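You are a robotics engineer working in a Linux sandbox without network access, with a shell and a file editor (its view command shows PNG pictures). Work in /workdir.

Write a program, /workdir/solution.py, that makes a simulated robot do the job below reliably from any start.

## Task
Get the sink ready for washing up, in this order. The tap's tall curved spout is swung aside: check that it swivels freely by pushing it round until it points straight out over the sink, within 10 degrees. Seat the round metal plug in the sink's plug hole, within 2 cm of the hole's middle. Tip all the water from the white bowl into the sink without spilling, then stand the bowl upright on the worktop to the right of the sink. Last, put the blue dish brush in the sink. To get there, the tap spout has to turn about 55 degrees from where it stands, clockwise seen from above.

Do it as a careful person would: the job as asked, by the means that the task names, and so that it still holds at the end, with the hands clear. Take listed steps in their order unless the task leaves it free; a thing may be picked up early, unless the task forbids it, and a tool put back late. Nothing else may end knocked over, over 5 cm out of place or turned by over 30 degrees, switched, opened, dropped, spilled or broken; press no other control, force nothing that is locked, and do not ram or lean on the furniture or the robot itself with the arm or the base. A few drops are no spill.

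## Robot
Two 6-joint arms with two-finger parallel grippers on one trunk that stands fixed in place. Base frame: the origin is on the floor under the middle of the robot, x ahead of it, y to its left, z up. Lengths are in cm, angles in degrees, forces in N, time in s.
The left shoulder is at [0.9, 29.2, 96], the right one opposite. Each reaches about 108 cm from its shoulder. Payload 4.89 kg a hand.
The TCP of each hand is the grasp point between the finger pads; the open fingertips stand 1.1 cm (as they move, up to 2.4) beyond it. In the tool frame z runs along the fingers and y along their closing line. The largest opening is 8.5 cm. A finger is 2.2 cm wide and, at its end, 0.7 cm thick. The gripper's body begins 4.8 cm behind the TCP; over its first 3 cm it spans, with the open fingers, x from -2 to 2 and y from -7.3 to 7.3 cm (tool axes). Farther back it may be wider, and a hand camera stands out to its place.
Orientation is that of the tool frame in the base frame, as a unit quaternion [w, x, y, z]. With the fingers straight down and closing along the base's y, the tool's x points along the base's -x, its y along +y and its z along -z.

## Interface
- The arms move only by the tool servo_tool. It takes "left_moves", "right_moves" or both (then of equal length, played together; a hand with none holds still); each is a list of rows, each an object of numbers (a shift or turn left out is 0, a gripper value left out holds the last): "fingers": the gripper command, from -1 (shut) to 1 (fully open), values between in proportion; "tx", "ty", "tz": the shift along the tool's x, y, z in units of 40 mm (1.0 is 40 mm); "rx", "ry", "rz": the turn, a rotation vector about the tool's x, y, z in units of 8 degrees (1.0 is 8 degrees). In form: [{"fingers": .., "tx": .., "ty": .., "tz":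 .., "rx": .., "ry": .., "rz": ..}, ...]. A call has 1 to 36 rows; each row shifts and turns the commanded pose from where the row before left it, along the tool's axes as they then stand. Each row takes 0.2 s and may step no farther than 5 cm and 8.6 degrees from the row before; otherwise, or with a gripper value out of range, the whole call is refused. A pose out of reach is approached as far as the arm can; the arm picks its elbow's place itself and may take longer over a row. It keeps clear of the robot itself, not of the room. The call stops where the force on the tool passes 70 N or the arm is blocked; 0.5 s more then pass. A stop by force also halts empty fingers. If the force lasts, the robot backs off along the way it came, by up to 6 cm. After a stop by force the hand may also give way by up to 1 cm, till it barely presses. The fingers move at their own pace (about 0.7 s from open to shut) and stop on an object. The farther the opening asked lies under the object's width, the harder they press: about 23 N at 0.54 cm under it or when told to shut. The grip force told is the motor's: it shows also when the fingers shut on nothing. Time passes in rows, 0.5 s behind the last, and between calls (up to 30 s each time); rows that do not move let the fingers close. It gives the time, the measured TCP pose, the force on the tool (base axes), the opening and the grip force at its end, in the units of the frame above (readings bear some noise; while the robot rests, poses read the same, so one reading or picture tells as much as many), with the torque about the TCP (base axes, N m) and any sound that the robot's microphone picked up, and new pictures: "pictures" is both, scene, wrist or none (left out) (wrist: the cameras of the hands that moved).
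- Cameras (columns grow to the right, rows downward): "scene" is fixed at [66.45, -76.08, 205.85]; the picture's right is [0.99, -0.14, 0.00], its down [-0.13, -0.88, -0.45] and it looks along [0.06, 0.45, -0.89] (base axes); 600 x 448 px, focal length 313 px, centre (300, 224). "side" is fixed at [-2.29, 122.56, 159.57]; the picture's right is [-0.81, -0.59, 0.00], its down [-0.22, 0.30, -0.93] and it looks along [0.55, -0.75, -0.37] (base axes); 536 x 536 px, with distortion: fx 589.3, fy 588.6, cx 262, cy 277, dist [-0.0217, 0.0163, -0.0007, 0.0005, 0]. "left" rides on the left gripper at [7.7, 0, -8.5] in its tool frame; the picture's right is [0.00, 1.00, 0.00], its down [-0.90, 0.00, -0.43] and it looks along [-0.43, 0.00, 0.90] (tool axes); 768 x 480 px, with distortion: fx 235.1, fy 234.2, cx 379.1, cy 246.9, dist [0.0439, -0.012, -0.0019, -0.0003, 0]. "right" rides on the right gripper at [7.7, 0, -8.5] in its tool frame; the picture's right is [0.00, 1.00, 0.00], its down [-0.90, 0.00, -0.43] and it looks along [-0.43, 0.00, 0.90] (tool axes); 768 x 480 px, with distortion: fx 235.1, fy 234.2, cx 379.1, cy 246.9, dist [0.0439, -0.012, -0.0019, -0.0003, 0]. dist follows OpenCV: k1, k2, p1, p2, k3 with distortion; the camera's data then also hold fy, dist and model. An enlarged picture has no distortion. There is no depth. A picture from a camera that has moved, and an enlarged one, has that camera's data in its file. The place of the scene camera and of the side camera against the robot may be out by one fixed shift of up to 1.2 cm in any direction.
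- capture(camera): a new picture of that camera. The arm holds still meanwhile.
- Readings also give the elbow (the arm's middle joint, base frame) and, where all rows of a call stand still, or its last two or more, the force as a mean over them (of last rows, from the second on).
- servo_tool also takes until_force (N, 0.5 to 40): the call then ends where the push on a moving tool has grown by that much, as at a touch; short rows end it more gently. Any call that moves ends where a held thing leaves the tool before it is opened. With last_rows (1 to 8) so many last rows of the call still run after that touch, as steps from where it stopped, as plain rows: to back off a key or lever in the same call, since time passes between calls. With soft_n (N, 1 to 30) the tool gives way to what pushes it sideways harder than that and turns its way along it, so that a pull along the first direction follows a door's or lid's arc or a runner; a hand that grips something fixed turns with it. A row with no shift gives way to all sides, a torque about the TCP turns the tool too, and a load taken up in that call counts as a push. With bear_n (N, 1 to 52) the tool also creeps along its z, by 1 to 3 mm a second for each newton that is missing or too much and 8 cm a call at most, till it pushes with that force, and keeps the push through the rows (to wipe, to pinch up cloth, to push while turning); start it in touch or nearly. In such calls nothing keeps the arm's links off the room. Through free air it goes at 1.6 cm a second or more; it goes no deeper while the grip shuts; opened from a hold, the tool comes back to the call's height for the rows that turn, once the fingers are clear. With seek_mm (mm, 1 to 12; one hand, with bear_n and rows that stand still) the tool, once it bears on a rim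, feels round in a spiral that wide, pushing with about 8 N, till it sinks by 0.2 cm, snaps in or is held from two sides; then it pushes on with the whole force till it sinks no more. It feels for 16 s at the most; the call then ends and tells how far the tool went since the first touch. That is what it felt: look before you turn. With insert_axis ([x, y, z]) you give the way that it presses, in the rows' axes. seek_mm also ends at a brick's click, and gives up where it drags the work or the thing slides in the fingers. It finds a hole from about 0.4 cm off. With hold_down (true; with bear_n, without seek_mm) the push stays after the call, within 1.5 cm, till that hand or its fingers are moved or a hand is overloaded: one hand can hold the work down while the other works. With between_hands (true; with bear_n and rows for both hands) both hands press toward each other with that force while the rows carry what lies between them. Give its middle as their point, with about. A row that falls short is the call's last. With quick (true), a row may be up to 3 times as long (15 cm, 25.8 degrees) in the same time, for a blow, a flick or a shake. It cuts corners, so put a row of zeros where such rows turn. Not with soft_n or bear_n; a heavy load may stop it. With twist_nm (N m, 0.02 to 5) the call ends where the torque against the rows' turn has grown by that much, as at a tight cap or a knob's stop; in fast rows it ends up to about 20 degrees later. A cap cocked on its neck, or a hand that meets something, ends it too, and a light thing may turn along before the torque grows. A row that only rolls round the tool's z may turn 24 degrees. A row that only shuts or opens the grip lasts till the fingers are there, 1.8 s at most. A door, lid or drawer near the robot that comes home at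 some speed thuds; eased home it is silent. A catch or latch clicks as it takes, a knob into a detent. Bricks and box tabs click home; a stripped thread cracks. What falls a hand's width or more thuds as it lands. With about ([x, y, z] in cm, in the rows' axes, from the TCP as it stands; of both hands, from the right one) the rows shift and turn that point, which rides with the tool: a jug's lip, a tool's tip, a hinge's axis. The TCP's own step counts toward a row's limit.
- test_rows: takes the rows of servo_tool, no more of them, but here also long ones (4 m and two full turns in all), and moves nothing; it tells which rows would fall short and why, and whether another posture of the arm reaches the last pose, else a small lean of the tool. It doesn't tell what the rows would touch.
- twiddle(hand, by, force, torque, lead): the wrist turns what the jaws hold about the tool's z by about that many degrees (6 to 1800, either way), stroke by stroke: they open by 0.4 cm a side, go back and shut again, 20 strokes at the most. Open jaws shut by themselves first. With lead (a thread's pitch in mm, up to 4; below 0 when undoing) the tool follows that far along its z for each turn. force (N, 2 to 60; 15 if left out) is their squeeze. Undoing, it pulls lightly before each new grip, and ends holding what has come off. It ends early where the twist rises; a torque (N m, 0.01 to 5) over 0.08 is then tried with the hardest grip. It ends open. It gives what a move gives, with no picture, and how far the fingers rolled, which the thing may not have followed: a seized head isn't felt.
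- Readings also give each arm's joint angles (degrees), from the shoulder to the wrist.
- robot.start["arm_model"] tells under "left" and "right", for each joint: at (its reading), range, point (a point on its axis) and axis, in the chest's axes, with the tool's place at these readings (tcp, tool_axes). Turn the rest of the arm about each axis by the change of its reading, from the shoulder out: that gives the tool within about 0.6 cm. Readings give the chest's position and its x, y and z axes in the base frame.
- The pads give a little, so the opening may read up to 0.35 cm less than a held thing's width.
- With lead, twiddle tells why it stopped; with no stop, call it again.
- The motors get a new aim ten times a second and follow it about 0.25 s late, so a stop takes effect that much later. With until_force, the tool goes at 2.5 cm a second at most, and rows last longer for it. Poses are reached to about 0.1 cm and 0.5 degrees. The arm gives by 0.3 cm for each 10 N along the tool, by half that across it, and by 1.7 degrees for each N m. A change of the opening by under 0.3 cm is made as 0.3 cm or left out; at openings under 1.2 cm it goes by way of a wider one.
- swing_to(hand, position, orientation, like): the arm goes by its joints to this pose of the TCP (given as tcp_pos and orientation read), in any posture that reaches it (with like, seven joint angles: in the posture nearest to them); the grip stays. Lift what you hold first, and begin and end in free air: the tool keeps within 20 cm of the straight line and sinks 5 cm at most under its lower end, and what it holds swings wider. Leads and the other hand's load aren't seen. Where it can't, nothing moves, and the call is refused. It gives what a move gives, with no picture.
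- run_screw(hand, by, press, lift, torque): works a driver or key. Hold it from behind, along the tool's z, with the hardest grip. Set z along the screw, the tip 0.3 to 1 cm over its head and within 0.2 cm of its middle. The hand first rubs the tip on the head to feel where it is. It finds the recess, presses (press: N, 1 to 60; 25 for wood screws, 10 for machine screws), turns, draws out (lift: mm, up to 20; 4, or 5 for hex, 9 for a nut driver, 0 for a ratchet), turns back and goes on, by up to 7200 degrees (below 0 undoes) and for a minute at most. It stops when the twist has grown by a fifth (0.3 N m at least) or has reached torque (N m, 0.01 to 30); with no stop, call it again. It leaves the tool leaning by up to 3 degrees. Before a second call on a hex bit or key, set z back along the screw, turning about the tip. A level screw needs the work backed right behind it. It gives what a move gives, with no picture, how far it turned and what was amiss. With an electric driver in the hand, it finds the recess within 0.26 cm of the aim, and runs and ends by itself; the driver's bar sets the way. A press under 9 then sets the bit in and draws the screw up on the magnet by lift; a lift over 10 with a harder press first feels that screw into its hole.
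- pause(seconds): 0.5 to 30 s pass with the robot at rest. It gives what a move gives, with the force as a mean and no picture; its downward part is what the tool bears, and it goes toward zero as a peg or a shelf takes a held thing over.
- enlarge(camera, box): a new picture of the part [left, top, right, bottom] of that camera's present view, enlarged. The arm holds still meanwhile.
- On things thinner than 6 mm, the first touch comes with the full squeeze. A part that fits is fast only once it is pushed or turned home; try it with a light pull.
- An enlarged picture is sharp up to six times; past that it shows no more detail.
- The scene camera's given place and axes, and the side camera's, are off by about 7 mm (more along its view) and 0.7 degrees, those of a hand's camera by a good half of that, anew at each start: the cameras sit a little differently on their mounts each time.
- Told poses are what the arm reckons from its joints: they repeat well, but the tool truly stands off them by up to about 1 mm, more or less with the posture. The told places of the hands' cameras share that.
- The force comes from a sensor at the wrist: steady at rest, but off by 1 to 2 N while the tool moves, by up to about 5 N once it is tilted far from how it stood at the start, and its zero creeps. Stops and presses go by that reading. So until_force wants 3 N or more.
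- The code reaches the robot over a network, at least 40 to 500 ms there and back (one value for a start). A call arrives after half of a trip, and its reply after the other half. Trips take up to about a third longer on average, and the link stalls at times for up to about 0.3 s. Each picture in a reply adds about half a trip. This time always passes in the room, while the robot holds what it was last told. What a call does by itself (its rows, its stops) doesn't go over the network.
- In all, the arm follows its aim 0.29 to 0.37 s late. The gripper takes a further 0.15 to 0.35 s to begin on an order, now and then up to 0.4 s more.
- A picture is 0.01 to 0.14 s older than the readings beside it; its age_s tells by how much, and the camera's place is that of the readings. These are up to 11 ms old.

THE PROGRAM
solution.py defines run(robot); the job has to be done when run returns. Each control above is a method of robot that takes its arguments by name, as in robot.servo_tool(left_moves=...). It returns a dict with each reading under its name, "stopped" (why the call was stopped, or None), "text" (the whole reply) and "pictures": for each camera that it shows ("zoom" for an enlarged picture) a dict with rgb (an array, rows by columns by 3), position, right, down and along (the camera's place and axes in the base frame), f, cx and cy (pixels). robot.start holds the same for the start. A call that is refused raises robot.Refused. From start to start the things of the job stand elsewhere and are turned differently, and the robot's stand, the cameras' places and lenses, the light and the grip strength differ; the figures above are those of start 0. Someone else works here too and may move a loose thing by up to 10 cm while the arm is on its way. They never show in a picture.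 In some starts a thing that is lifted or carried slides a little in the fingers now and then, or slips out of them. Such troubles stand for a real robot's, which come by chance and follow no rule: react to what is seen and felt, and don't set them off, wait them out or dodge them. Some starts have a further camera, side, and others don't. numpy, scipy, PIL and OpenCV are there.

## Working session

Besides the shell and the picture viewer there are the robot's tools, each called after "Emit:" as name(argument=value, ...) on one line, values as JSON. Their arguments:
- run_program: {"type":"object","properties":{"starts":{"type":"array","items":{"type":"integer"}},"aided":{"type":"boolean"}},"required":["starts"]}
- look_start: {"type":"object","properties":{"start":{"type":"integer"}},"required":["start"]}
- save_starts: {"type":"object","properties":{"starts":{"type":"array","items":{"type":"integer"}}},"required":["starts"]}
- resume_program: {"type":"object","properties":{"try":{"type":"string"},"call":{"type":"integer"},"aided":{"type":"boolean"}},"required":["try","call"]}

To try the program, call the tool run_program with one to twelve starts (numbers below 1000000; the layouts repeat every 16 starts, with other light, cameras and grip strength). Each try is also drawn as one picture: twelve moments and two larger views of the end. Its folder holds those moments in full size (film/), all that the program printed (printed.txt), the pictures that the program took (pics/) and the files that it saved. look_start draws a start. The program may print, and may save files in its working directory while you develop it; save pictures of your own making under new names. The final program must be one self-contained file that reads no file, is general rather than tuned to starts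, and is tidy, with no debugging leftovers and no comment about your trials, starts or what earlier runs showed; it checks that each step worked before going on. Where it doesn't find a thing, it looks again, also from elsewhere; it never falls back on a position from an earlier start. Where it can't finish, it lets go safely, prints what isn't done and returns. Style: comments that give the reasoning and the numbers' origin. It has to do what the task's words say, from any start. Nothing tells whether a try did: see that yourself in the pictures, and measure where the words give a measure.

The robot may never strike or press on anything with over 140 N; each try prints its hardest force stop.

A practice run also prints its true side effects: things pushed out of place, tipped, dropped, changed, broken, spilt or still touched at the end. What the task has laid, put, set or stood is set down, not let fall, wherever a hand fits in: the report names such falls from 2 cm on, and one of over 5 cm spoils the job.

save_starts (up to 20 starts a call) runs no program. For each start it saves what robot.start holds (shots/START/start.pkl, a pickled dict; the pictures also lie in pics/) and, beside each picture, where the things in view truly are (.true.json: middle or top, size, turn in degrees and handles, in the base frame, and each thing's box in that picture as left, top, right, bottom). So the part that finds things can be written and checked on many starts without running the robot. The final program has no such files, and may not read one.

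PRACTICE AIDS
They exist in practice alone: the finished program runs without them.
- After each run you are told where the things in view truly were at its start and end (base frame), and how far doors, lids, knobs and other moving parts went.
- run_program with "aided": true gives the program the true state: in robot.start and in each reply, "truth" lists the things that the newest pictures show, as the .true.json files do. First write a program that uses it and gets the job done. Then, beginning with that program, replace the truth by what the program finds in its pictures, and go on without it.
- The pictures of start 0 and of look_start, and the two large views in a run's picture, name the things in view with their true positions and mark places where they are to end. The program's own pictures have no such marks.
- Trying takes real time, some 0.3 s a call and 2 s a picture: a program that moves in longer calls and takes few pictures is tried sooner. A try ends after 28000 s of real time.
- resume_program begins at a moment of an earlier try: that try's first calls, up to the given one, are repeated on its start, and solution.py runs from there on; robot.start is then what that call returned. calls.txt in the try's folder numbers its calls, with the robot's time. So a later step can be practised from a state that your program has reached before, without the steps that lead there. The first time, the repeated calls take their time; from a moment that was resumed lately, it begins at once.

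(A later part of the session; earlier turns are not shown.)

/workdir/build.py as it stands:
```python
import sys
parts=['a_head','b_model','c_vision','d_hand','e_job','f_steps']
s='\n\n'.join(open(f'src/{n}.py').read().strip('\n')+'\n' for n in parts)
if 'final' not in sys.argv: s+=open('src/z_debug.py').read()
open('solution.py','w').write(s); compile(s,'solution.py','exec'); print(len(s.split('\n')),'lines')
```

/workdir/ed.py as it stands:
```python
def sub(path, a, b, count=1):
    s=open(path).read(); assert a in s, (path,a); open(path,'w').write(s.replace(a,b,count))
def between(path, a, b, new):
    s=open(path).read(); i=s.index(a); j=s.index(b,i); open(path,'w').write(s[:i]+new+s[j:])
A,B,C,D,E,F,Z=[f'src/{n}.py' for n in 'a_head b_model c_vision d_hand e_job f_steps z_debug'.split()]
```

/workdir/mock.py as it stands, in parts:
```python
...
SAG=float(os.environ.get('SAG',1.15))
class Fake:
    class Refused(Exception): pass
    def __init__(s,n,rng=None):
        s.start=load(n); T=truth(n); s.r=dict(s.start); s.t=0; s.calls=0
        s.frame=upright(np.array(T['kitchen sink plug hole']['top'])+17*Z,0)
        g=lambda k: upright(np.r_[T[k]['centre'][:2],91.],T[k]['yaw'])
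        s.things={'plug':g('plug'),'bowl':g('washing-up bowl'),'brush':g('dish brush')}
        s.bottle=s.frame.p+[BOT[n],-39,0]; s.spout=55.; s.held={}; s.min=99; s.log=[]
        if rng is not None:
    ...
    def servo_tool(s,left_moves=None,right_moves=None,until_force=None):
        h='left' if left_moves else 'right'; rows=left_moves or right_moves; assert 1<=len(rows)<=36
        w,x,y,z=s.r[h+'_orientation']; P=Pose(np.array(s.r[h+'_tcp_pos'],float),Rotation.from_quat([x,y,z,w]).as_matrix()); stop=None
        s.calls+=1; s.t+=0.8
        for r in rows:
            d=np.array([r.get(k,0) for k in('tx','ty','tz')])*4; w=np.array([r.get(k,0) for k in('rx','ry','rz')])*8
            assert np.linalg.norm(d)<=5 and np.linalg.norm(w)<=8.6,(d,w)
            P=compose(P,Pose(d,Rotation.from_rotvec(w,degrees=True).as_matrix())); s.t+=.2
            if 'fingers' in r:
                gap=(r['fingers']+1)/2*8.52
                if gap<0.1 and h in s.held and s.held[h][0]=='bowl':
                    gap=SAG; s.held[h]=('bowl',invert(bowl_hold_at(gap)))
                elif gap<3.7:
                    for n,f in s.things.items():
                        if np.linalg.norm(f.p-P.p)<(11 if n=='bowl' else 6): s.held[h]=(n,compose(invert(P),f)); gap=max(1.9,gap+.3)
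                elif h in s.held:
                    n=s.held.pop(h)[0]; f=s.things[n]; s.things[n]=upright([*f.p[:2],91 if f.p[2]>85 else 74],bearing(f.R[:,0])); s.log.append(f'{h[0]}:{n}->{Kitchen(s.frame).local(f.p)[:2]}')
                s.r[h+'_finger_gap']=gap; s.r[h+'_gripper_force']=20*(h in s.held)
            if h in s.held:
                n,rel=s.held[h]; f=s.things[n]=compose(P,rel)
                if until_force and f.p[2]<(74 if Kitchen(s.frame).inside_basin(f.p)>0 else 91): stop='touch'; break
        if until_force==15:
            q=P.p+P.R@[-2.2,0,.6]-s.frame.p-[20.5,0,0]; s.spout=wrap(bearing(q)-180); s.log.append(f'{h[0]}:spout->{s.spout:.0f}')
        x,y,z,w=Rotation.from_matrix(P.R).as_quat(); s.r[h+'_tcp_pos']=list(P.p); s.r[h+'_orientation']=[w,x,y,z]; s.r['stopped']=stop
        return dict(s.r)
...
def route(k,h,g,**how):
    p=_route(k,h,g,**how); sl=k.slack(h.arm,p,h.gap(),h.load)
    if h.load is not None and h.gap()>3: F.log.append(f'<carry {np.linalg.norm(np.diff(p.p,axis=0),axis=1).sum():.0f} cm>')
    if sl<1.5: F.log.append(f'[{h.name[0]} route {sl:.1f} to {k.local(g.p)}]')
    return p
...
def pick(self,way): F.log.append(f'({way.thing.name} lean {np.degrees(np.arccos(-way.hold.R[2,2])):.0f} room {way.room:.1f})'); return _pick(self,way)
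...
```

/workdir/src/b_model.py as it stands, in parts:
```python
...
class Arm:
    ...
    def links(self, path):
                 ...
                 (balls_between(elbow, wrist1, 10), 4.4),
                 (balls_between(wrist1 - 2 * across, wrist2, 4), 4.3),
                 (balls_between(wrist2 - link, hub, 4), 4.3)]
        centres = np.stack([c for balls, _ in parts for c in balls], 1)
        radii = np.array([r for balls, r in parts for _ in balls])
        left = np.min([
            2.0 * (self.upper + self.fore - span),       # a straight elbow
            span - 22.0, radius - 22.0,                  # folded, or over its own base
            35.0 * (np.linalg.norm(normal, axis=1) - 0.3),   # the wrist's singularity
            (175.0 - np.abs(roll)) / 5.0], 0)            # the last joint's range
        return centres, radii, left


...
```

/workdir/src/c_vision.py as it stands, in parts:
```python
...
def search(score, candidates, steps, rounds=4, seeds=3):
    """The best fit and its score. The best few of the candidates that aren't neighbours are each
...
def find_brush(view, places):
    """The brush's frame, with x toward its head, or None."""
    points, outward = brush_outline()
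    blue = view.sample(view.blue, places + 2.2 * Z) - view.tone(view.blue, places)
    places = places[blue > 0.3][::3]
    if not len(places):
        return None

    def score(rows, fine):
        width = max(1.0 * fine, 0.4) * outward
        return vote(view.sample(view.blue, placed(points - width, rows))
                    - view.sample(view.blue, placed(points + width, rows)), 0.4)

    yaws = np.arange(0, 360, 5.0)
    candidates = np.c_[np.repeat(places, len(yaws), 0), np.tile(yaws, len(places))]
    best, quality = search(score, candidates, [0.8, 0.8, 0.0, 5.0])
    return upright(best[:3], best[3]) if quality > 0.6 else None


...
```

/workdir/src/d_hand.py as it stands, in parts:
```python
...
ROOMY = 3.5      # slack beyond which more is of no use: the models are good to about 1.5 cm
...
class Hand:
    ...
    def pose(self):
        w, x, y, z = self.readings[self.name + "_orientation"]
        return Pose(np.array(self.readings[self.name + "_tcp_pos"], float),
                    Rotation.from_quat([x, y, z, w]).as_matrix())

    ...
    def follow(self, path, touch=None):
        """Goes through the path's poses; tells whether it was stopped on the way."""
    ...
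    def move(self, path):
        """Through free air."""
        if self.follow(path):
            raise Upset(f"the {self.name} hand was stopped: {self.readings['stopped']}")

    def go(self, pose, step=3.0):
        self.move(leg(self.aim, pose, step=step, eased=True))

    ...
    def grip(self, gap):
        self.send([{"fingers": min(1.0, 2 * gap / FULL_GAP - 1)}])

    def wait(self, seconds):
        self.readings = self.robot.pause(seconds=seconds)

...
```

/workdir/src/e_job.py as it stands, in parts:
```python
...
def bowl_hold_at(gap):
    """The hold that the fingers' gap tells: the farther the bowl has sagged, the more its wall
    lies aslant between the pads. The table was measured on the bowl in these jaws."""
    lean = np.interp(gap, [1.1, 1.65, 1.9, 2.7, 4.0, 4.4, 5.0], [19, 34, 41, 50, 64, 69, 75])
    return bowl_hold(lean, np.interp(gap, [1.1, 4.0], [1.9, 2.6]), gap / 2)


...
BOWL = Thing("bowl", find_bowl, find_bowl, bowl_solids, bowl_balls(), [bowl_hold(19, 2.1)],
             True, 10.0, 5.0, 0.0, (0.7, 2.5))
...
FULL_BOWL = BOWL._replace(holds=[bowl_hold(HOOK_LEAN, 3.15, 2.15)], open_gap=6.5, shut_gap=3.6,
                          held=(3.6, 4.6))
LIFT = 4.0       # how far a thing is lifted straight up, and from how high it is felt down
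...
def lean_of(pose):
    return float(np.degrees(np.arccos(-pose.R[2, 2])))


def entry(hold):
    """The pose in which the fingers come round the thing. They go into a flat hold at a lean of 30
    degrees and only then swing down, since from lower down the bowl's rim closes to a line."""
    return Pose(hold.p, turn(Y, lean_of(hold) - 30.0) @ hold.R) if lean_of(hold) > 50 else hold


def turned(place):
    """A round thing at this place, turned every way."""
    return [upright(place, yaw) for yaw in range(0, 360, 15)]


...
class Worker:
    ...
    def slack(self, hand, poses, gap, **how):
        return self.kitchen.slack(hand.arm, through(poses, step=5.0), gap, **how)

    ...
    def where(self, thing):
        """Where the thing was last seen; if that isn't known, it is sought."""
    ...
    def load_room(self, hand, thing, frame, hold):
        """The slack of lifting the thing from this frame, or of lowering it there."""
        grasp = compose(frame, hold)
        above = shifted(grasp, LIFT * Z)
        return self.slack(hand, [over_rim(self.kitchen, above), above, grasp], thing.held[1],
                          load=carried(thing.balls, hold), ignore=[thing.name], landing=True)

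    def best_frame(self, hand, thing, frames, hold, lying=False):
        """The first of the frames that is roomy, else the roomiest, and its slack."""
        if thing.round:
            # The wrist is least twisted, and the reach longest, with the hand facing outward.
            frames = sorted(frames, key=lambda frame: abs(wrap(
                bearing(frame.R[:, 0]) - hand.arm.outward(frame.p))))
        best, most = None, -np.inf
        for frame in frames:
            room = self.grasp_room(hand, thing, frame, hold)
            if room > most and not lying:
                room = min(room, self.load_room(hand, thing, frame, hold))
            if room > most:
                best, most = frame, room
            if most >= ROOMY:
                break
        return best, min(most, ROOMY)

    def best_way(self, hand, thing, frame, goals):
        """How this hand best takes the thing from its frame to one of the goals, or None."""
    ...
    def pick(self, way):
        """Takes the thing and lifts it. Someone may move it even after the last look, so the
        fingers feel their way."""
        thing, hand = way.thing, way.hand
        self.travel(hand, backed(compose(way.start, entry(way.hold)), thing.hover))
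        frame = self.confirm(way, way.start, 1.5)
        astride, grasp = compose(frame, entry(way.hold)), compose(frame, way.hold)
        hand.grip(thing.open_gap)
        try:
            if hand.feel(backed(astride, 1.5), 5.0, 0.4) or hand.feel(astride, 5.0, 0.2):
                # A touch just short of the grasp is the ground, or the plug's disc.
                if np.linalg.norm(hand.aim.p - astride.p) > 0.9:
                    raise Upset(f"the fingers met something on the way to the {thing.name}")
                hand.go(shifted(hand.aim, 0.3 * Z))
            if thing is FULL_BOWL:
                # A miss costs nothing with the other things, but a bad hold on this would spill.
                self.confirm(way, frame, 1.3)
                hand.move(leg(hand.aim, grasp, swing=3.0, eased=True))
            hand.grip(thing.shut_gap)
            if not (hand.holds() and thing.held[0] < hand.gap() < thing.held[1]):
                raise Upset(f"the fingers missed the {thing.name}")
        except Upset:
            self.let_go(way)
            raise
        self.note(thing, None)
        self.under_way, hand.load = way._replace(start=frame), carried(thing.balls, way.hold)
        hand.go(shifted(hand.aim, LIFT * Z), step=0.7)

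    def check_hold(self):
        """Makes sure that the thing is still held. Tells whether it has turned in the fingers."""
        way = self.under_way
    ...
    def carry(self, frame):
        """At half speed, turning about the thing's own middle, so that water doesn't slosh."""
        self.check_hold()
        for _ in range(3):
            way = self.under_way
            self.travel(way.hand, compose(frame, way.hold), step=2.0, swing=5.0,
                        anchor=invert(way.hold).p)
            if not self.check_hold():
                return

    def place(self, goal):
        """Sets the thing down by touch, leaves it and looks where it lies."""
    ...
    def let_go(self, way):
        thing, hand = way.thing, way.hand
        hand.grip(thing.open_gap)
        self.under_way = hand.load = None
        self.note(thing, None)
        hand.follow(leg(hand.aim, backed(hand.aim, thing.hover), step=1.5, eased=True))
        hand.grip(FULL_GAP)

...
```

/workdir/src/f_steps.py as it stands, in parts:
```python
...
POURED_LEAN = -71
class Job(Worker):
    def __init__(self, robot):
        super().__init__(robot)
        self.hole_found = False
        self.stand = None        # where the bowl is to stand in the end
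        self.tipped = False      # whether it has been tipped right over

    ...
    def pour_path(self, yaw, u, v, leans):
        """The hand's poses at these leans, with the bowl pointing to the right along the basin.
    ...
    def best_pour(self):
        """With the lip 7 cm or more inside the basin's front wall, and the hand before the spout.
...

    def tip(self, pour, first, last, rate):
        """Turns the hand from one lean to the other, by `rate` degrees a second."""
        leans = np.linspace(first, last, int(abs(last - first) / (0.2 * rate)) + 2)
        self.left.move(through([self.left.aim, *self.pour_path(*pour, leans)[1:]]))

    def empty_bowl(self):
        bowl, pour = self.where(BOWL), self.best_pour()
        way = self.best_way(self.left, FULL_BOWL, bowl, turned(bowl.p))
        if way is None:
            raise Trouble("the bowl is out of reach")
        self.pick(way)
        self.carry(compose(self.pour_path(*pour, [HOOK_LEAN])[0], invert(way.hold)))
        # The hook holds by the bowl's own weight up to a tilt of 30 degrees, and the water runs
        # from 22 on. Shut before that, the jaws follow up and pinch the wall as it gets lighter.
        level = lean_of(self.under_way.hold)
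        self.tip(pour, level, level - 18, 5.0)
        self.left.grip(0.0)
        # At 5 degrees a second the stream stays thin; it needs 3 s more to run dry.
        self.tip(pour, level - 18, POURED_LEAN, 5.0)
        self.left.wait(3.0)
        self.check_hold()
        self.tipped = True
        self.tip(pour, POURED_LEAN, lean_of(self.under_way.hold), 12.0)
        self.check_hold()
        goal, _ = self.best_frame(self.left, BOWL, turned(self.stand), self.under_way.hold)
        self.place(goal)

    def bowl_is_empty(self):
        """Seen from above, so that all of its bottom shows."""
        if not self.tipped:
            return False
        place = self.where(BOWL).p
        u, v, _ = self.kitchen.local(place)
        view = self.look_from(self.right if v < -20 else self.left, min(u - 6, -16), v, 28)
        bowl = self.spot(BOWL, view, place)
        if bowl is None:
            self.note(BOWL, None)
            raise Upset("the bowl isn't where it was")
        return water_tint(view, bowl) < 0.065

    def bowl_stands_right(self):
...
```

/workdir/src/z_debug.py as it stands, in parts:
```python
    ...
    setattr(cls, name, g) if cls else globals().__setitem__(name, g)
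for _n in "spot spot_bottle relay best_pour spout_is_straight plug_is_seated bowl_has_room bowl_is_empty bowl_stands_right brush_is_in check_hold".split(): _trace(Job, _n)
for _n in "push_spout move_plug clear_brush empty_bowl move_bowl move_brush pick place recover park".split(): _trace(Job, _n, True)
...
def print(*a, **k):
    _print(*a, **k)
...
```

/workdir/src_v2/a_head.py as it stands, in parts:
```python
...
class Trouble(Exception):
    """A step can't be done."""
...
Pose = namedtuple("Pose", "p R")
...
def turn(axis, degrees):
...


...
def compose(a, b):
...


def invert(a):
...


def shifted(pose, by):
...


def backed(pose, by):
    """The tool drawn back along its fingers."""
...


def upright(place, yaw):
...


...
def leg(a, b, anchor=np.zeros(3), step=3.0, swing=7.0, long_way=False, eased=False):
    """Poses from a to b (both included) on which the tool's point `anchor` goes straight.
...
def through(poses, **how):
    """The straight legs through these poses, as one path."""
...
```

```bash
cd /workdir && python3 - <<'EOF'
from ed import *
sub(C,"return upright(best[:3], best[3]) if quality > 0.6 else None","return upright(best[:3], best[3]) if quality > 0.68 else None")
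sub(B,"35.0 * (np.linalg.norm(normal, axis=1) - 0.3),","35.0 * (np.linalg.norm(normal, axis=1) - 0.2),")
between(F,"    def tip(","    def bowl_is_empty",'''    def tip(self, pour, first, last, rate):
        """Turns the hand from one lean to the other, by `rate` degrees a second."""
        leans = np.linspace(first, last, int(abs(last - first) / (0.2 * rate)) + 2)
        self.left.move(through([self.left.aim, *self.pour_path(*pour, leans)[1:]]))

    def tip_out(self, pour):
        """Tips the bowl as far as its hold bears, and back. Tells whether that was right over.

        The hook holds by the bowl's weight, and lets go at a tilt of 70 degrees, where the bowl
        hangs straight under its rim. So the jaws are told to shut before the water runs (from 22
        degrees on). They often get the wall into a pinch as it grows lighter; while they haven't,
        the tilt stays at 46 degrees, which leaves about 1.5 N of water."""
        level = lean_of(self.under_way.hold)
        lean = level - 18.0
        self.tip(pour, level, lean, 5.0)         # at 5 degrees a second the stream stays thin
        self.left.grip(0.0)
        while True:
            gap = self.left.gap()
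            goal = POURED_LEAN if gap < 2.2 else lean_of(bowl_hold_at(gap)) - 46.0
            if goal > lean - 2.0:
                break
            self.tip(pour, lean, goal, 5.0)
            lean = goal
        self.left.wait(3.0)                      # for the stream to run dry
        self.check_hold()
        self.tip(pour, lean, lean_of(self.under_way.hold), 12.0)
        self.check_hold()
        return lean == POURED_LEAN

    def empty_bowl(self):
        bowl, pour = self.where(BOWL), self.best_pour()
        way = self.best_way(self.left, BOWL if self.pours else FULL_BOWL, bowl, turned(bowl.p))
        if way is None:
            raise Trouble("the bowl is out of reach")
        self.pick(way)
        self.carry(compose(self.pour_path(*pour, [lean_of(way.hold)])[0], invert(way.hold)))
        self.tipped = self.tip_out(pour)
        self.pours += 1
        # With water left in it, it goes back to where it stood, to be taken by a better hold.
        places = turned(self.stand if self.tipped else bowl.p)
        self.place(self.best_frame(self.left, BOWL, places, self.under_way.hold)[0])

''')
sub(F,"        self.tipped = False      # whether it has been tipped right over","        self.pours = 0           # how often it has been tipped\n        self.tipped = False      # whether that was right over, the last time")
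sub(E,'''        hand.go(shifted(hand.aim, LIFT * Z), step=0.7)
''','''        hand.go(shifted(hand.aim, LIFT * Z), step=0.7)
        if self.check_hold():
            self.carry(shifted(frame, LIFT * Z))
''')
sub(E,'''water doesn't slosh."""
        self.check_hold()
''','''water doesn't slosh.
        A bowl that has sagged on the way is brought level again."""
''')
sub(Z,"brush_is_in check_hold","brush_is_in check_hold tip_out")
sub('mock.py',"gap=SAG; s.held[h]","gap=SAG if s.r[h+'_finger_gap']>3 else 1.15; s.held[h]")
sub('mock.py',"gap=max(1.9,gap+.3)","gap=max(1.15 if n=='bowl' else 1.9,gap+.3+HOOK*(gap>3))")
sub('mock.py',"class Fake:","HOOK=float(os.environ.get('HOOK',0.6))\nclass Fake:")
EOF
(SAG=4.2 timeout 570 python3 mock.py 0 1 2 3 4 5 6 7 > my/m1.txt &  SAG=4.2 timeout 570 python3 mock.py 8 9 10 11 12 13 14 15 > my/m2.txt; wait); cat my/m1.txt my/m2.txt | sed -E 's/^([0-9]+ cpu [0-9]+).*plug->\[ ?-?0\.? +-?0\.?\]/\1/; s/pour\([^)]*\)//g; s/\(brush[^)]*\) .:brush->[^]]*\]//g'; python3 build.py
```

```text
Taking it up anew: the fingers missed the bowl
Taking it up anew: the fingers missed the bowl
Taking it up anew: the fingers missed the bowl
Taking it up anew: the fingers missed the bowl
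Taking it up anew: the fingers missed the bowl
Taking it up anew: the fingers missed the bowl
Taking it up anew: the fingers missed the bowl
Stopped at tipping the water into the sink: it didn't come right in 8 tries.
Not done: tipping the water into the sink; standing the bowl right of the sink; putting the brush in the sink; checking the plug again; checking the spout again
0 cpu 5   3.3 (bowl lean 64 room 2.2) <carry 0 cm> <carry 60 cm> [l route 1.5 to [-11.   11.2   9.8]] <carry 60 cm> [l route 1.5 to [-10.1  27.9   9.5]] l:bowl->[-14.3  35.2]  3.3 (bowl lean 19 room 3.5) [l route -5.9 to [-25.   29.1  16. ]]  3.3 (bowl lean 19 room 3.5)  3.3 (bowl lean 19 room 3.5)  3.3 (bowl lean 19 room 3.5)  3.3 (bowl lean 19 room 3.5)  3.3 (bowl lean 19 room 3.5)  3.3 (bowl lean 19 room 3.5)
Taking it up anew: the fingers missed the bowl
Taking it up anew: the fingers missed the bowl
Taking it up anew: the fingers missed the bowl
Taking it up anew: the fingers missed the bowl
Taking it up anew: the fingers missed the bowl
Taking it up anew: the fingers missed the bowl
Taking it up anew: the fingers missed the bowl
Stopped at tipping the water into the sink: it didn't come right in 8 tries.
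Not done: tipping the water into the sink; standing the bowl right of the sink; putting the brush in the sink; checking the plug again; checking the spout again
1 cpu 4   3.5 (bowl lean 64 room 2.0) <carry 0 cm> <carry 31 cm> <carry 30 cm> l:bowl->[ 2.2 44.3]  3.5 (bowl lean 19 room 3.5) [l route 1.4 to [-8.4 38.2 16. ]]  3.5 (bowl lean 19 room 3.5)  3.5 (bowl lean 19 room 3.5)  3.5 (bowl lean 19 room 3.5)  3.5 (bowl lean 19 room 3.5)  3.5 (bowl lean 19 room 3.5)  3.5 (bowl lean 19 room 3.5)
Taking it up anew: the fingers missed the bowl
Taking it up anew: the fingers missed the bowl
Taking it up anew: the fingers missed the bowl
Taking it up anew: the fingers missed the bowl
Taking it up anew: the fingers missed the bowl
Taking it up anew: the fingers missed the bowl
Taking it up anew: the fingers missed the bowl
Stopped at tipping the water into the sink: it didn't come right in 8 tries.
Not done: tipping the water into the sink; standing the bowl right of the sink; putting the brush in the sink; checking the plug again; checking the spout again
2 cpu 5  3.2 (bowl lean 64 room 2.0) <carry 0 cm> <carry 34 cm> <carry 36 cm> l:bowl->[ 5.4 41.7]  3.2 (bowl lean 19 room 3.5)  3.2 (bowl lean 19 room 3.5)  3.2 (bowl lean 19 room 3.5)  3.2 (bowl lean 19 room 3.5)  3.2 (bowl lean 19 room 3.5)  3.2 (bowl lean 19 room 3.5)  3.2 (bowl lean 19 room 3.5)
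Taking it up anew: the fingers missed the bowl
Taking it up anew: the fingers missed the bowl
Taking it up anew: the fingers missed the bowl
Taking it up anew: the fingers missed the bowl
Taking it up anew: the fingers missed the bowl
Taking it up anew: the fingers missed the bowl
Taking it up anew: the fingers missed the bowl
Stopped at tipping the water into the sink: it didn't come right in 8 tries.
Not done: tipping the water into the sink; standing the bowl right of the sink; putting the brush in the sink; checking the plug again; checking the spout again
3 cpu 4   3.3 (bowl lean 64 room 2.1) <carry 0 cm> <carry 25 cm> <carry 25 cm> l:bowl->[-0.8 37.8]  3.3 (bowl lean 19 room 3.5) [l route 1.3 to [-11.4  31.7  16. ]]  3.3 (bowl lean 19 room 3.5)  3.3 (bowl lean 19 room 3.5)  3.3 (bowl lean 19 room 3.5)  3.3 (bowl lean 19 room 3.5)  3.3 (bowl lean 19 room 3.5)  3.3 (bowl lean 19 room 3.5)
Taking it up anew: the fingers missed the bowl
Taking it up anew: the fingers missed the bowl
Taking it up anew: the fingers missed the bowl
Taking it up anew: the fingers missed the bowl
Taking it up anew: the fingers missed the bowl
Taking it up anew: the fingers missed the bowl
Taking it up anew: the fingers missed the bowl
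Stopped at tipping the water into the sink: it didn't come right in 8 tries.
Not done: tipping the water into the sink; standing the bowl right of the sink; putting the brush in the sink; checking the plug again; checking the spout again
4 cpu 5  3.5 (bowl lean 64 room 2.0) <carry 0 cm> <carry 39 cm> <carry 39 cm> l:bowl->[-17.5  49. ]  3.5 (bowl lean 19 room 3.5)  3.5 (bowl lean 19 room 3.5)  3.5 (bowl lean 19 room 3.5)  3.5 (bowl lean 19 room 3.5)  3.5 (bowl lean 19 room 3.5)  3.5 (bowl lean 19 room 3.5)  3.5 (bowl lean 19 room 3.5)
Taking it up anew: the fingers missed the bowl
Taking it up anew: the fingers missed the bowl
Taking it up anew: the fingers missed the bowl
Taking it up anew: the fingers missed the bowl
Taking it up anew: the fingers missed the bowl
Taking it up anew: the fingers missed the bowl
Taking it up anew: the fingers missed the bowl
Stopped at tipping the water into the sink: it didn't come right in 8 tries.
Not done: tipping the water into the sink; standing the bowl right of the sink; putting the brush in the sink; checking the plug again; checking the spout again
5 cpu 4   3.5 (bowl lean 64 room 3.3) <carry 0 cm> <carry 31 cm> <carry 47 cm> l:bowl->[-22.9  34.9]  3.5 (bowl lean 19 room 3.5) [l route -5.1 to [-33.5  28.8  16. ]]  3.5 (bowl lean 19 room 3.5)  3.5 (bowl lean 19 room 3.5)  3.5 (bowl lean 19 room 3.5)  3.5 (bowl lean 19 room 3.5)  3.5 (bowl lean 19 room 3.5)  3.5 (bowl lean 19 room 3.5)
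Taking it up anew: the fingers missed the bowl
Taking it up anew: the fingers missed the bowl
Taking it up anew: the fingers missed the bowl
Taking it up anew: the fingers missed the bowl
Taking it up anew: the fingers missed the bowl
Taking it up anew: the fingers missed the bowl
Taking it up anew: the fingers missed the bowl
Stopped at tipping the water into the sink: it didn't come right in 8 tries.
Not done: tipping the water into the sink; standing the bowl right of the sink; putting the brush in the sink; checking the plug again; checking the spout again
6 cpu 5   3.5 (bowl lean 64 room 2.0) <carry 0 cm> <carry 37 cm> <carry 38 cm> l:bowl->[-16.5  50. ]  3.5 (bowl lean 19 room 3.5)  3.5 (bowl lean 19 room 3.5)  3.5 (bowl lean 19 room 3.5)  3.5 (bowl lean 19 room 3.5)  3.5 (bowl lean 19 room 3.5)  3.5 (bowl lean 19 room 3.5)  3.5 (bowl lean 19 room 3.5)
Taking it up anew: the fingers missed the bowl
Taking it up anew: the fingers missed the bowl
Taking it up anew: the fingers missed the bowl
Taking it up anew: the fingers missed the bowl
Taking it up anew: the fingers missed the bowl
Taking it up anew: the fingers missed the bowl
Taking it up anew: the fingers missed the bowl
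Stopped at tipping the water into the sink: it didn't come right in 8 tries.
Not done: tipping the water into the sink; standing the bowl right of the sink; putting the brush in the sink; checking the plug again; checking the spout again
7 cpu 5  3.5 (bowl lean 64 room 2.6) <carry 0 cm> <carry 33 cm> <carry 33 cm> l:bowl->[-19.3  41.9]  3.5 (bowl lean 19 room 3.5) [l route -2.9 to [-30.   35.8  16. ]]  3.5 (bowl lean 19 room 3.5)  3.5 (bowl lean 19 room 3.5)  3.5 (bowl lean 19 room 3.5)  3.5 (bowl lean 19 room 3.5)  3.5 (bowl lean 19 room 3.5)  3.5 (bowl lean 19 room 3.5)
Taking it up anew: the fingers missed the bowl
Taking it up anew: the fingers missed the bowl
Taking it up anew: the fingers missed the bowl
Taking it up anew: the fingers missed the bowl
Taking it up anew: the fingers missed the bowl
Taking it up anew: the fingers missed the bowl
Taking it up anew: the fingers missed the bowl
Stopped at tipping the water into the sink: it didn't come right in 8 tries.
Not done: tipping the water into the sink; standing the bowl right of the sink; putting the brush in the sink; checking the plug again; checking the spout again
8 cpu 5  3.2 (bowl lean 64 room 2.0) <carry 0 cm> <carry 28 cm> <carry 29 cm> l:bowl->[-8.5 40.8]  3.2 (bowl lean 19 room 3.5)  3.2 (bowl lean 19 room 3.5)  3.2 (bowl lean 19 room 3.5)  3.2 (bowl lean 19 room 3.5)  3.2 (bowl lean 19 room 3.5)  3.2 (bowl lean 19 room 3.5)  3.2 (bowl lean 19 room 3.5)
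Taking it up anew: the fingers missed the bowl
Taking it up anew: the fingers missed the bowl
Taking it up anew: the fingers missed the bowl
Taking it up anew: the fingers missed the bowl
Taking it up anew: the fingers missed the bowl
Taking it up anew: the fingers missed the bowl
Taking it up anew: the fingers missed the bowl
Stopped at tipping the water into the sink: it didn't come right in 8 tries.
Not done: tipping the water into the sink; standing the bowl right of the sink; putting the brush in the sink; checking the plug again; checking the spout again
9 cpu 5   3.5 (bowl lean 64 room 3.5) <carry 0 cm> <carry 46 cm> <carry 46 cm> l:bowl->[-22.2  54.6]  3.5 (bowl lean 19 room 3.5)  3.5 (bowl lean 19 room 3.5)  3.5 (bowl lean 19 room 3.5)  3.5 (bowl lean 19 room 3.5)  3.5 (bowl lean 19 room 3.5)  3.5 (bowl lean 19 room 3.5)  3.5 (bowl lean 19 room 3.5)
Taking it up anew: the fingers missed the bowl
Taking it up anew: the fingers missed the bowl
Taking it up anew: the fingers missed the bowl
Taking it up anew: the fingers missed the bowl
Taking it up anew: the fingers missed the bowl
Taking it up anew: the fingers missed the bowl
Taking it up anew: the fingers missed the bowl
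Stopped at tipping the water into the sink: it didn't come right in 8 tries.
Not done: tipping the water into the sink; standing the bowl right of the sink; putting the brush in the sink; checking the plug again; checking the spout again
10 cpu 5  3.2 (bowl lean 64 room 2.0) <carry 0 cm> <carry 28 cm> <carry 32 cm> l:bowl->[-1.9 38.9]  3.2 (bowl lean 19 room 3.5)  3.2 (bowl lean 19 room 3.5)  3.2 (bowl lean 19 room 3.5)  3.2 (bowl lean 19 room 3.5)  3.2 (bowl lean 19 room 3.5)  3.2 (bowl lean 19 room 3.5)  3.2 (bowl lean 19 room 3.5)
Taking it up anew: the fingers missed the bowl
Taking it up anew: the fingers missed the bowl
Taking it up anew: the fingers missed the bowl
Taking it up anew: the fingers missed the bowl
Taking it up anew: the fingers missed the bowl
Taking it up anew: the fingers missed the bowl
Taking it up anew: the fingers missed the bowl
Stopped at tipping the water into the sink: it didn't come right in 8 tries.
Not done: tipping the water into the sink; standing the bowl right of the sink; putting the brush in the sink; checking the plug again; checking the spout again
11 cpu 6   3.5 (bowl lean 64 room 2.0) <carry 0 cm> <carry 31 cm> <carry 29 cm> l:bowl->[ 0.  44.3]  3.5 (bowl lean 19 room 3.5) [l route 1.4 to [-10.6  38.2  16. ]]  3.5 (bowl lean 19 room 3.5)  3.5 (bowl lean 19 room 3.5)  3.5 (bowl lean 19 room 3.5)  3.5 (bowl lean 19 room 3.5)  3.5 (bowl lean 19 room 3.5)  3.5 (bowl lean 19 room 3.5)
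Taking it up anew: the fingers missed the bowl
Taking it up anew: the fingers missed the bowl
Taking it up anew: the fingers missed the bowl
Taking it up anew: the fingers missed the bowl
Taking it up anew: the fingers missed the bowl
Taking it up anew: the fingers missed the bowl
Taking it up anew: the fingers missed the bowl
Stopped at tipping the water into the sink: it didn't come right in 8 tries.
Not done: tipping the water into the sink; standing the bowl right of the sink; putting the brush in the sink; checking the plug again; checking the spout again
12 cpu 5   3.2 (bowl lean 64 room 2.0) <carry 0 cm> <carry 28 cm> <carry 30 cm> l:bowl->[-5.1 41. ]  3.2 (bowl lean 19 room 3.5)  3.2 (bowl lean 19 room 3.5)  3.2 (bowl lean 19 room 3.5)  3.2 (bowl lean 19 room 3.5)  3.2 (bowl lean 19 room 3.5)  3.2 (bowl lean 19 room 3.5)  3.2 (bowl lean 19 room 3.5)
Taking it up anew: the fingers missed the bowl
Taking it up anew: the fingers missed the bowl
Taking it up anew: the fingers missed the bowl
Taking it up anew: the fingers missed the bowl
Taking it up anew: the fingers missed the bowl
Taking it up anew: the fingers missed the bowl
Taking it up anew: the fingers missed the bowl
Stopped at tipping the water into the sink: it didn't come right in 8 tries.
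Not done: tipping the water into the sink; standing the bowl right of the sink; putting the brush in the sink; checking the plug again; checking the spout again
13 cpu 5  3.5 (bowl lean 64 room 2.0) <carry 0 cm> <carry 24 cm> <carry 30 cm> l:bowl->[ 0.4 38.8]  3.5 (bowl lean 19 room 3.5)  3.5 (bowl lean 19 room 3.5)  3.5 (bowl lean 19 room 3.5)  3.5 (bowl lean 19 room 3.5)  3.5 (bowl lean 19 room 3.5)  3.5 (bowl lean 19 room 3.5)  3.5 (bowl lean 19 room 3.5)
Taking it up anew: the fingers missed the bowl
Taking it up anew: the fingers missed the bowl
Taking it up anew: the fingers missed the bowl
Taking it up anew: the fingers missed the bowl
Taking it up anew: the fingers missed the bowl
Taking it up anew: the fingers missed the bowl
Taking it up anew: the fingers missed the bowl
Stopped at tipping the water into the sink: it didn't come right in 8 tries.
Not done: tipping the water into the sink; standing the bowl right of the sink; putting the brush in the sink; checking the plug again; checking the spout again
14 cpu 4   3.5 (bowl lean 64 room 3.5) <carry 0 cm> <carry 36 cm> <carry 36 cm> l:bowl->[-25.8  37.2]  3.5 (bowl lean 19 room 3.5)  3.5 (bowl lean 19 room 3.5)  3.5 (bowl lean 19 room 3.5)  3.5 (bowl lean 19 room 3.5)  3.5 (bowl lean 19 room 3.5)  3.5 (bowl lean 19 room 3.5)  3.5 (bowl lean 19 room 3.5)
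Taking it up anew: the fingers missed the bowl
Taking it up anew: the fingers missed the bowl
Taking it up anew: the fingers missed the bowl
Taking it up anew: the fingers missed the bowl
Taking it up anew: the fingers missed the bowl
Taking it up anew: the fingers missed the bowl
Taking it up anew: the fingers missed the bowl
Stopped at tipping the water into the sink: it didn't come right in 8 tries.
Not done: tipping the water into the sink; standing the bowl right of the sink; putting the brush in the sink; checking the plug again; checking the spout again
15 cpu 5  3.5 (bowl lean 64 room 3.5) <carry 0 cm> <carry 40 cm> <carry 40 cm> l:bowl->[-24.7  45.9]  3.5 (bowl lean 19 room 3.5) [l route -3.9 to [-35.4  39.8  16. ]]  3.5 (bowl lean 19 room 3.5)  3.5 (bowl lean 19 room 3.5)  3.5 (bowl lean 19 room 3.5)  3.5 (bowl lean 19 room 3.5)  3.5 (bowl lean 19 room 3.5)  3.5 (bowl lean 19 room 3.5)
1575 lines
```

```bash
cd /workdir && python3 - <<'EOF'
from ed import *
between(E,"def entry(","def turned",'''def entry(pose):
    """The pose in which the fingers come and go. They enter the flat hook at a lean of 30 degrees
    and only then swing down, since from lower down the bowl's rim closes to a line."""
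    return Pose(pose.p, pose.R @ turn(X, 30.0 - lean_of(pose))) if lean_of(pose) > 45 else pose


''')
sub(E,'''        hand.follow(leg(hand.aim, backed(hand.aim, thing.hover), step=1.5, eased=True))
''','''        steep = entry(hand.aim)
        hand.follow(through([hand.aim, steep, backed(steep, thing.hover)], step=1.5, swing=4.0))
''')
sub('mock.py',"(11 if n=='bowl' else 6)","(12 if n=='bowl' else 6)")
sub('mock.py',"    if h.load is not None and h.gap()>3: F.log.append(f'<carry {np.linalg.norm(np.diff(p.p,axis=0),axis=1).sum():.0f} cm>')\n","    L=np.linalg.norm(np.diff(p.p,axis=0),axis=1).sum()\n    if h.load is not None and h.gap()>3 and L>50: F.log.append(f'<carry {L:.0f} cm>')\n")
EOF
cat > mk.sh <<'EOF'
#!/bin/bash
# mk.sh first last : mock on two CPUs; prints only what is notable
a=$1; b=$2; m=$(( (a+b)/2 ))
(timeout 560 python3 mock.py $(seq $a $m) > my/m1.txt 2>&1 & timeout 560 python3 mock.py $(seq $((m+1)) $b) > my/m2.txt 2>&1; wait)
cat my/m1.txt my/m2.txt | python3 -c "
import sys,re
pre=[];n=0
for l in sys.stdin:
    m=re.match(r'(\d+) cpu (\d+) sim (\d+)',l)
    if not m:
        if not l.startswith('Not done') and l.strip() not in pre: pre.append(l.strip())
        continue
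    n+=1
    notes=re.findall(r'\[. route [^]]*\]\]|<carry[^>]*>|\([a-z]+ lean \d+ room (?:0|1\.[0-2])[^)]*\)',l)
    mv=re.findall(r'moved \w+ to \[[^]]*\]',l)
    if notes or pre: print(m.group(1),'sim',m.group(3),*mv,*notes[:5],*[p[:110] for p in pre[:4]])
    pre=[]
print(n,'done',*pre[-3:])"
EOF
chmod +x mk.sh; SAG=4.2 ./mk.sh 0 15; tail -1 my/m1.txt | cut -c1-600
```

```text
0 sim 500 <carry 60 cm> [l route 1.5 to [-11.   11.2   9.8]] <carry 60 cm> [l route 1.5 to [-10.1  27.9   9.5]]
16 done
7 cpu 4 sim 475 calls 122 looks 25 r:spout->-1 (plug lean 0 room 3.5) r:plug->[-20. -36.] (plug lean 26 room 3.5) l:plug->[ 0. -0.] pour(-95, -11.0, 13.0) 3.5 (bowl lean 64 room 2.6) l:bowl->[-19.3  41.9] pour(-95, -11.0, 13.0) 3.5 (bowl lean 19 room 3.5) l:bowl->[ -9.7 -51.3] (brush lean 12 room 3.2) l:brush->[-9.5  4. ]
```

```bash
cd /workdir && python3 - <<'EOF'
from ed import *
sub(E,'''            if room > most and not lying:
                room = min(room, self.load_room(hand, thing, frame, hold))
            if room > most:
                best, most = frame, room
            if most >= ROOMY:''','''            if room > most and not lying:
                room = min(room, self.load_room(hand, thing, frame, hold))
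            if room > most + 0.4:
                best, most = frame, room
            if most > ROOMY - 0.4:''')
sub(E,'''"""The first of the frames that is roomy, else the roomiest, and its slack."""''','''"""The first of the frames that no later one clearly beats in slack, and its slack."""''')
EOF
SAG=4.2 ./mk.sh 0 15; python3 build.py
```

```text
14 sim 456 <carry 62 cm>
16 done
1576 lines
```

Emit:
run_program(starts=[0,5,7,8,9,10], aided=true)

```text
start 0: the program ran to its end; ended at 455 s after 122 calls; force stops 0; side effects: none; picture: runs/022_start0/film.png
truly, at the start (base frame, cm): tap spout middle [103.3, 18.6, 118.2], turned to 55.0 degrees (shut 0.0, open 60.0); plug middle [93.8, -22.0, 92.3], turned 167.0 degrees; kitchen sink plug hole top [87.3, 25.0, 74.0], turned -90.0 degrees; washing-up bowl middle [73.2, 59.8, 95.2], turned 173.0 degrees; sink bowl middle [84.5, 25.0, 75.2], turned -90.0 degrees; right worktop top [83.8, -42.3, 91.0], turned -90.0 degrees; dish brush middle [68.9, -18.0, 93.0], turned -5.0 degrees; sink bowl inside top [84.3, 25.0, 74.0], turned -90.0 degrees
truly, at the end (base frame, cm): tap spout middle [100.0, 25.1, 118.2], turned to -1.0 degrees (shut 0.0, open 60.0); plug middle [87.6, 25.1, 75.3], turned -85.0 degrees; kitchen sink plug hole top [87.3, 25.0, 74.0], turned -90.0 degrees; washing-up bowl middle [92.3, -17.3, 95.2], turned 116.0 degrees; sink bowl middle [84.5, 25.0, 75.2], turned -90.0 degrees; right worktop top [83.8, -42.3, 91.0], turned -90.0 degrees; dish brush middle [77.7, 25.0, 76.0], turned 91.0 degrees; sink bowl inside top [84.3, 25.0, 74.0], turned -90.0 degrees
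truly, parts that move: tap spout turns from 0 (shut) to 60 (open) degrees: 55 at the start, -1 to 55 on the way, -1 at the end; tap lever turns from 0 (shut) to 40 (open) degrees: -0 at the start, -0 to -0 on the way, -0 at the end; top drawer slides from 0 (shut) to 475 (open) mm: 0 at the start, 0 to 0 on the way, 0 at the end; second drawer slides from 0 (shut) to 475 (open) mm: 0 at the start, 0 to 0 on the way, 0 at the end; right sink cupboard door turns from 0 (shut) to 94 (open) degrees: 0 at the start, 0 to 0 on the way, 0 at the end

start 5: the program ran to its end; ended at 506 s after 147 calls; force stops 0; side effects: none; picture: runs/022_start5/film.png
truly, at the start (base frame, cm): tap spout middle [103.3, 13.6, 118.2], turned to 55.0 degrees (shut 0.0, open 60.0); plug middle [83.8, -15.1, 92.3], turned 140.0 degrees; kitchen sink plug hole top [87.3, 20.0, 74.0], turned -90.0 degrees; washing-up bowl middle [64.0, 54.7, 95.2], turned 87.0 degrees; sink bowl middle [84.5, 20.0, 75.2], turned -90.0 degrees; right worktop top [83.8, -47.3, 91.0], turned -90.0 degrees; dish brush middle [70.3, -31.9, 93.0], turned -155.0 degrees; sink bowl inside top [84.3, 20.0, 74.0], turned -90.0 degrees
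truly, at the end (base frame, cm): tap spout middle [100.0, 19.8, 118.2], turned to 1.3 degrees (shut 0.0, open 60.0); plug middle [87.3, 20.0, 75.3], turned -130.0 degrees; kitchen sink plug hole top [87.3, 20.0, 74.0], turned -90.0 degrees; washing-up bowl middle [67.7, -22.3, 95.2], turned -39.0 degrees; sink bowl middle [84.5, 20.0, 75.2], turned -90.0 degrees; right worktop top [83.8, -47.3, 91.0], turned -90.0 degrees; dish brush middle [77.5, 20.3, 76.0], turned 90.0 degrees; sink bowl inside top [84.3, 20.0, 74.0], turned -90.0 degrees
truly, parts that move: tap spout turns from 0 (shut) to 60 (open) degrees: 55 at the start, 1.3 to 55 on the way, 1.3 at the end; tap lever turns from 0 (shut) to 40 (open) degrees: -0 at the start, -0 to -0 on the way, -0 at the end; top drawer slides from 0 (shut) to 475 (open) mm: 0 at the start, 0 to 0 on the way, 0 at the end; second drawer slides from 0 (shut) to 475 (open) mm: 0 at the start, 0 to 0 on the way, 0 at the end; right sink cupboard door turns from 0 (shut) to 94 (open) degrees: 0 at the start, 0 to 0 on the way, 0 at the end

start 7: the program ran to its end; ended at 433 s after 126 calls; force stops 0; side effects: none; picture: runs/022_start7/film.png
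truly, at the start (base frame, cm): tap spout middle [103.3, 13.6, 118.2], turned to 55.0 degrees (shut 0.0, open 60.0); plug middle [82.1, -30.1, 92.3], turned 73.0 degrees; kitchen sink plug hole top [87.3, 20.0, 74.0], turned -90.0 degrees; washing-up bowl middle [67.5, 61.9, 95.2], turned -166.0 degrees; sink bowl middle [84.5, 20.0, 75.2], turned -90.0 degrees; right worktop top [83.8, -47.3, 91.0], turned -90.0 degrees; dish brush middle [58.4, -24.7, 93.0], turned 106.0 degrees; sink bowl inside top [84.3, 20.0, 74.0], turned -90.0 degrees
truly, at the end (base frame, cm): tap spout middle [100.0, 19.9, 118.2], turned to 0.8 degrees (shut 0.0, open 60.0); plug middle [87.3, 20.0, 75.3], turned -108.0 degrees; kitchen sink plug hole top [87.3, 20.0, 74.0], turned -90.0 degrees; washing-up bowl middle [76.5, -30.9, 95.2], turned 146.0 degrees; sink bowl middle [84.5, 20.0, 75.2], turned -90.0 degrees; right worktop top [83.8, -47.3, 91.0], turned -90.0 degrees; dish brush middle [77.6, 20.2, 76.0], turned 90.0 degrees; sink bowl inside top [84.3, 20.0, 74.0], turned -90.0 degrees
truly, parts that move: tap spout turns from 0 (shut) to 60 (open) degrees: 55 at the start, 0.8 to 55 on the way, 0.8 at the end; tap lever turns from 0 (shut) to 40 (open) degrees: -0 at the start, -0 to -0 on the way, -0 at the end; top drawer slides from 0 (shut) to 475 (open) mm: 0 at the start, 0 to 0 on the way, 0 at the end; second drawer slides from 0 (shut) to 475 (open) mm: 0 at the start, 0 to 0 on the way, 0 at the end

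start 8: the program ran to its end; ended at 489 s after 147 calls; force stops 0; side effects: none; picture: runs/022_start8/film.png
truly, at the start (base frame, cm): tap spout middle [103.3, 8.6, 118.2], turned to 55.0 degrees (shut 0.0, open 60.0); plug middle [97.2, -21.1, 92.3], turned 3.0 degrees; kitchen sink plug hole top [87.3, 15.0, 74.0], turned -90.0 degrees; washing-up bowl middle [78.4, 55.7, 95.2], turned -118.0 degrees; sink bowl middle [84.5, 15.0, 75.2], turned -90.0 degrees; right worktop top [83.8, -52.3, 91.0], turned -90.0 degrees; dish brush middle [75.1, -20.5, 93.0], turned -25.0 degrees; sink bowl inside top [84.3, 15.0, 74.0], turned -90.0 degrees
truly, at the end (base frame, cm): tap spout middle [100.0, 14.8, 118.2], turned to 0.9 degrees (shut 0.0, open 60.0); plug middle [87.5, 14.9, 75.3], turned 78.0 degrees; kitchen sink plug hole top [87.3, 15.0, 74.0], turned -90.0 degrees; washing-up bowl middle [68.2, -38.8, 95.2], turned -175.0 degrees; sink bowl middle [84.5, 15.0, 75.2], turned -90.0 degrees; right worktop top [83.8, -52.3, 91.0], turned -90.0 degrees; dish brush middle [77.8, 15.3, 76.0], turned 91.0 degrees; sink bowl inside top [84.3, 15.0, 74.0], turned -90.0 degrees
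truly, parts that move: tap spout turns from 0 (shut) to 60 (open) degrees: 55 at the start, 0.9 to 55 on the way, 0.9 at the end; tap lever turns from 0 (shut) to 40 (open) degrees: -0 at the start, -0 to -0 on the way, -0 at the end; top drawer slides from 0 (shut) to 475 (open) mm: 0 at the start, 0 to 0 on the way, 0 at the end; right sink cupboard door turns from 0 (shut) to 94 (open) degrees: 0 at the start, 0 to 0 on the way, 0 at the end

start 9: the program ran to its end; ended at 588 s after 160 calls; force stops 0; side effects: none; picture: runs/022_start9/film.png
truly, at the start (base frame, cm): tap spout middle [108.3, 13.6, 118.2], turned to 55.0 degrees (shut 0.0, open 60.0); plug middle [82.2, -23.8, 92.3], turned -4.0 degrees; kitchen sink plug hole top [92.3, 20.0, 74.0], turned -90.0 degrees; washing-up bowl middle [69.7, 74.5, 95.2], turned 31.0 degrees; sink bowl middle [89.5, 20.0, 75.2], turned -90.0 degrees; right worktop top [88.8, -47.3, 91.0], turned -90.0 degrees; dish brush middle [66.6, -30.6, 93.0], turned 67.0 degrees; sink bowl inside top [89.3, 20.0, 74.0], turned -90.0 degrees
truly, at the end (base frame, cm): tap spout middle [105.0, 19.9, 118.2], turned to 0.5 degrees (shut 0.0, open 60.0); plug middle [92.4, 19.6, 75.3], turned 71.0 degrees; kitchen sink plug hole top [92.3, 20.0, 74.0], turned -90.0 degrees; washing-up bowl middle [73.7, -22.5, 95.2], turned -33.0 degrees; sink bowl middle [89.5, 20.0, 75.2], turned -90.0 degrees; right worktop top [88.8, -47.3, 91.0], turned -90.0 degrees; dish brush middle [82.7, 20.2, 76.0], turned 90.0 degrees; sink bowl inside top [89.3, 20.0, 74.0], turned -90.0 degrees
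truly, parts that move: tap spout turns from 0 (shut) to 60 (open) degrees: 55 at the start, 0.5 to 55 on the way, 0.5 at the end; tap lever turns from 0 (shut) to 40 (open) degrees: -0 at the start, -0 to -0 on the way, -0 at the end; top drawer slides from 0 (shut) to 475 (open) mm: 0 at the start, 0 to 0 on the way, 0 at the end; second drawer slides from 0 (shut) to 475 (open) mm: 0 at the start, 0 to 0 on the way, 0 at the end; right sink cupboard door turns from 0 (shut) to 94 (open) degrees: 0 at the start, 0 to 0 on the way, 0 at the end

start 10: the program ran to its end; ended at 496 s after 139 calls; force stops 0; side effects: none; picture: runs/022_start10/film.png
truly, at the start (base frame, cm): tap spout middle [103.3, 8.6, 118.2], turned to 55.0 degrees (shut 0.0, open 60.0); plug middle [72.7, -35.2, 92.3], turned -12.0 degrees; kitchen sink plug hole top [87.3, 15.0, 74.0], turned -90.0 degrees; washing-up bowl middle [85.0, 54.1, 95.2], turned 166.0 degrees; sink bowl middle [84.5, 15.0, 75.2], turned -90.0 degrees; right worktop top [83.8, -52.3, 91.0], turned -90.0 degrees; dish brush middle [72.2, -22.8, 93.0], turned -16.0 degrees; sink bowl inside top [84.3, 15.0, 74.0], turned -90.0 degrees
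truly, at the end (base frame, cm): tap spout middle [100.0, 15.0, 118.2], turned to -0.2 degrees (shut 0.0, open 60.0); plug middle [87.4, 14.8, 75.3], turned 94.0 degrees; kitchen sink plug hole top [87.3, 15.0, 74.0], turned -90.0 degrees; washing-up bowl middle [68.3, -26.9, 95.2], turned 105.0 degrees; sink bowl middle [84.5, 15.0, 75.2], turned -90.0 degrees; right worktop top [83.8, -52.3, 91.0], turned -90.0 degrees; dish brush middle [77.8, 15.2, 76.0], turned 91.0 degrees; sink bowl inside top [84.3, 15.0, 74.0], turned -90.0 degrees
truly, parts that move: tap spout turns from 0 (shut) to 60 (open) degrees: 55 at the start, -0.2 to 55 on the way, -0.2 at the end; tap lever turns from 0 (shut) to 40 (open) degrees: -0 at the start, -0 to -0 on the way, -0 at the end; top drawer slides from 0 (shut) to 475 (open) mm: 0 at the start, 0 to 0 on the way, 0 at the end; second drawer slides from 0 (shut) to 475 (open) mm: 0 at the start, 0 to 0 on the way, 0 at the end; right sink cupboard door turns from 0 (shut) to 94 (open) degrees: 0 at the start, 0 to 0 on the way, 0 at the end
```

```bash
cd /workdir && cat > ps.py <<'EOF'
# compact pour summary per run
import sys,re,glob
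for run in sorted(glob.glob('runs/'+sys.argv[1]+'_*')):
    L=open(run+'/log.txt').read().split('\n'); out=[]; on=False; last=None
    for l in L:
        if l.startswith('> empty_bowl'): on=True; out.append('|'); last=None
        if l.startswith('> place') and on: out.append('place')
        if re.search('bowl_is_empty|!!',l): on=False
        m=re.search(r'gap=([\d.]+) gf=([\d.]+)',l)
        if on and m and float(m.group(2))>3:
            g=round(float(m.group(1)),1)
            if last is None or abs(g-last)>.11: out.append(f'{g}'); last=g; gf=m.group(2)
        if 'tip_out' in l: out.append(('OVER' if 'True' in l else 'half')+f'({float(gf):.0f}N)')
        if 'water_tint' in l: out.append('tint'+re.search(r'-> (\S+)',l).group(1))
        if l.startswith('!!'): out.append('['+l[3:].replace('Taking it up anew: ','')[:60]+']')
    print(run[5:],' '.join(out))
EOF
python3 ps.py 022; python3 ps.py 021 | grep tint
```

```text
022_start0 | 4.2 4.6 4.4 2.3 2.0 1.2 OVER(23N) place tint0.00
022_start10 | 4.0 4.2 2.6 1.9 1.1 OVER(32N) place tint0.01
022_start5 | 4.0 4.5 4.1 half(13N) place | 1.1 1.8 1.1 OVER(19N) place 1.3 1.1 tint0.01
022_start7 | 4.1 4.3 3.9 1.8 1.1 OVER(38N) place tint0.01
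022_start8 | 4.0 4.5 4.0 half(11N) place | 1.1 1.3 1.5 1.0 OVER(21N) place tint-0.00
022_start9 | 4.3 4.8 4.2 half(13N) place 4.0 | 1.2 1.8 2.0 1.2 OVER(22N) place tint0.01
021_start2 | 4.2 4.7 4.3 2.9 2.1 1.3 place tint0.02
021_start6 [the fingers missed the plug] | 4.1 4.6 2.3 2.0 1.2 1.4 place 1.6 1.9 tint0.01
```

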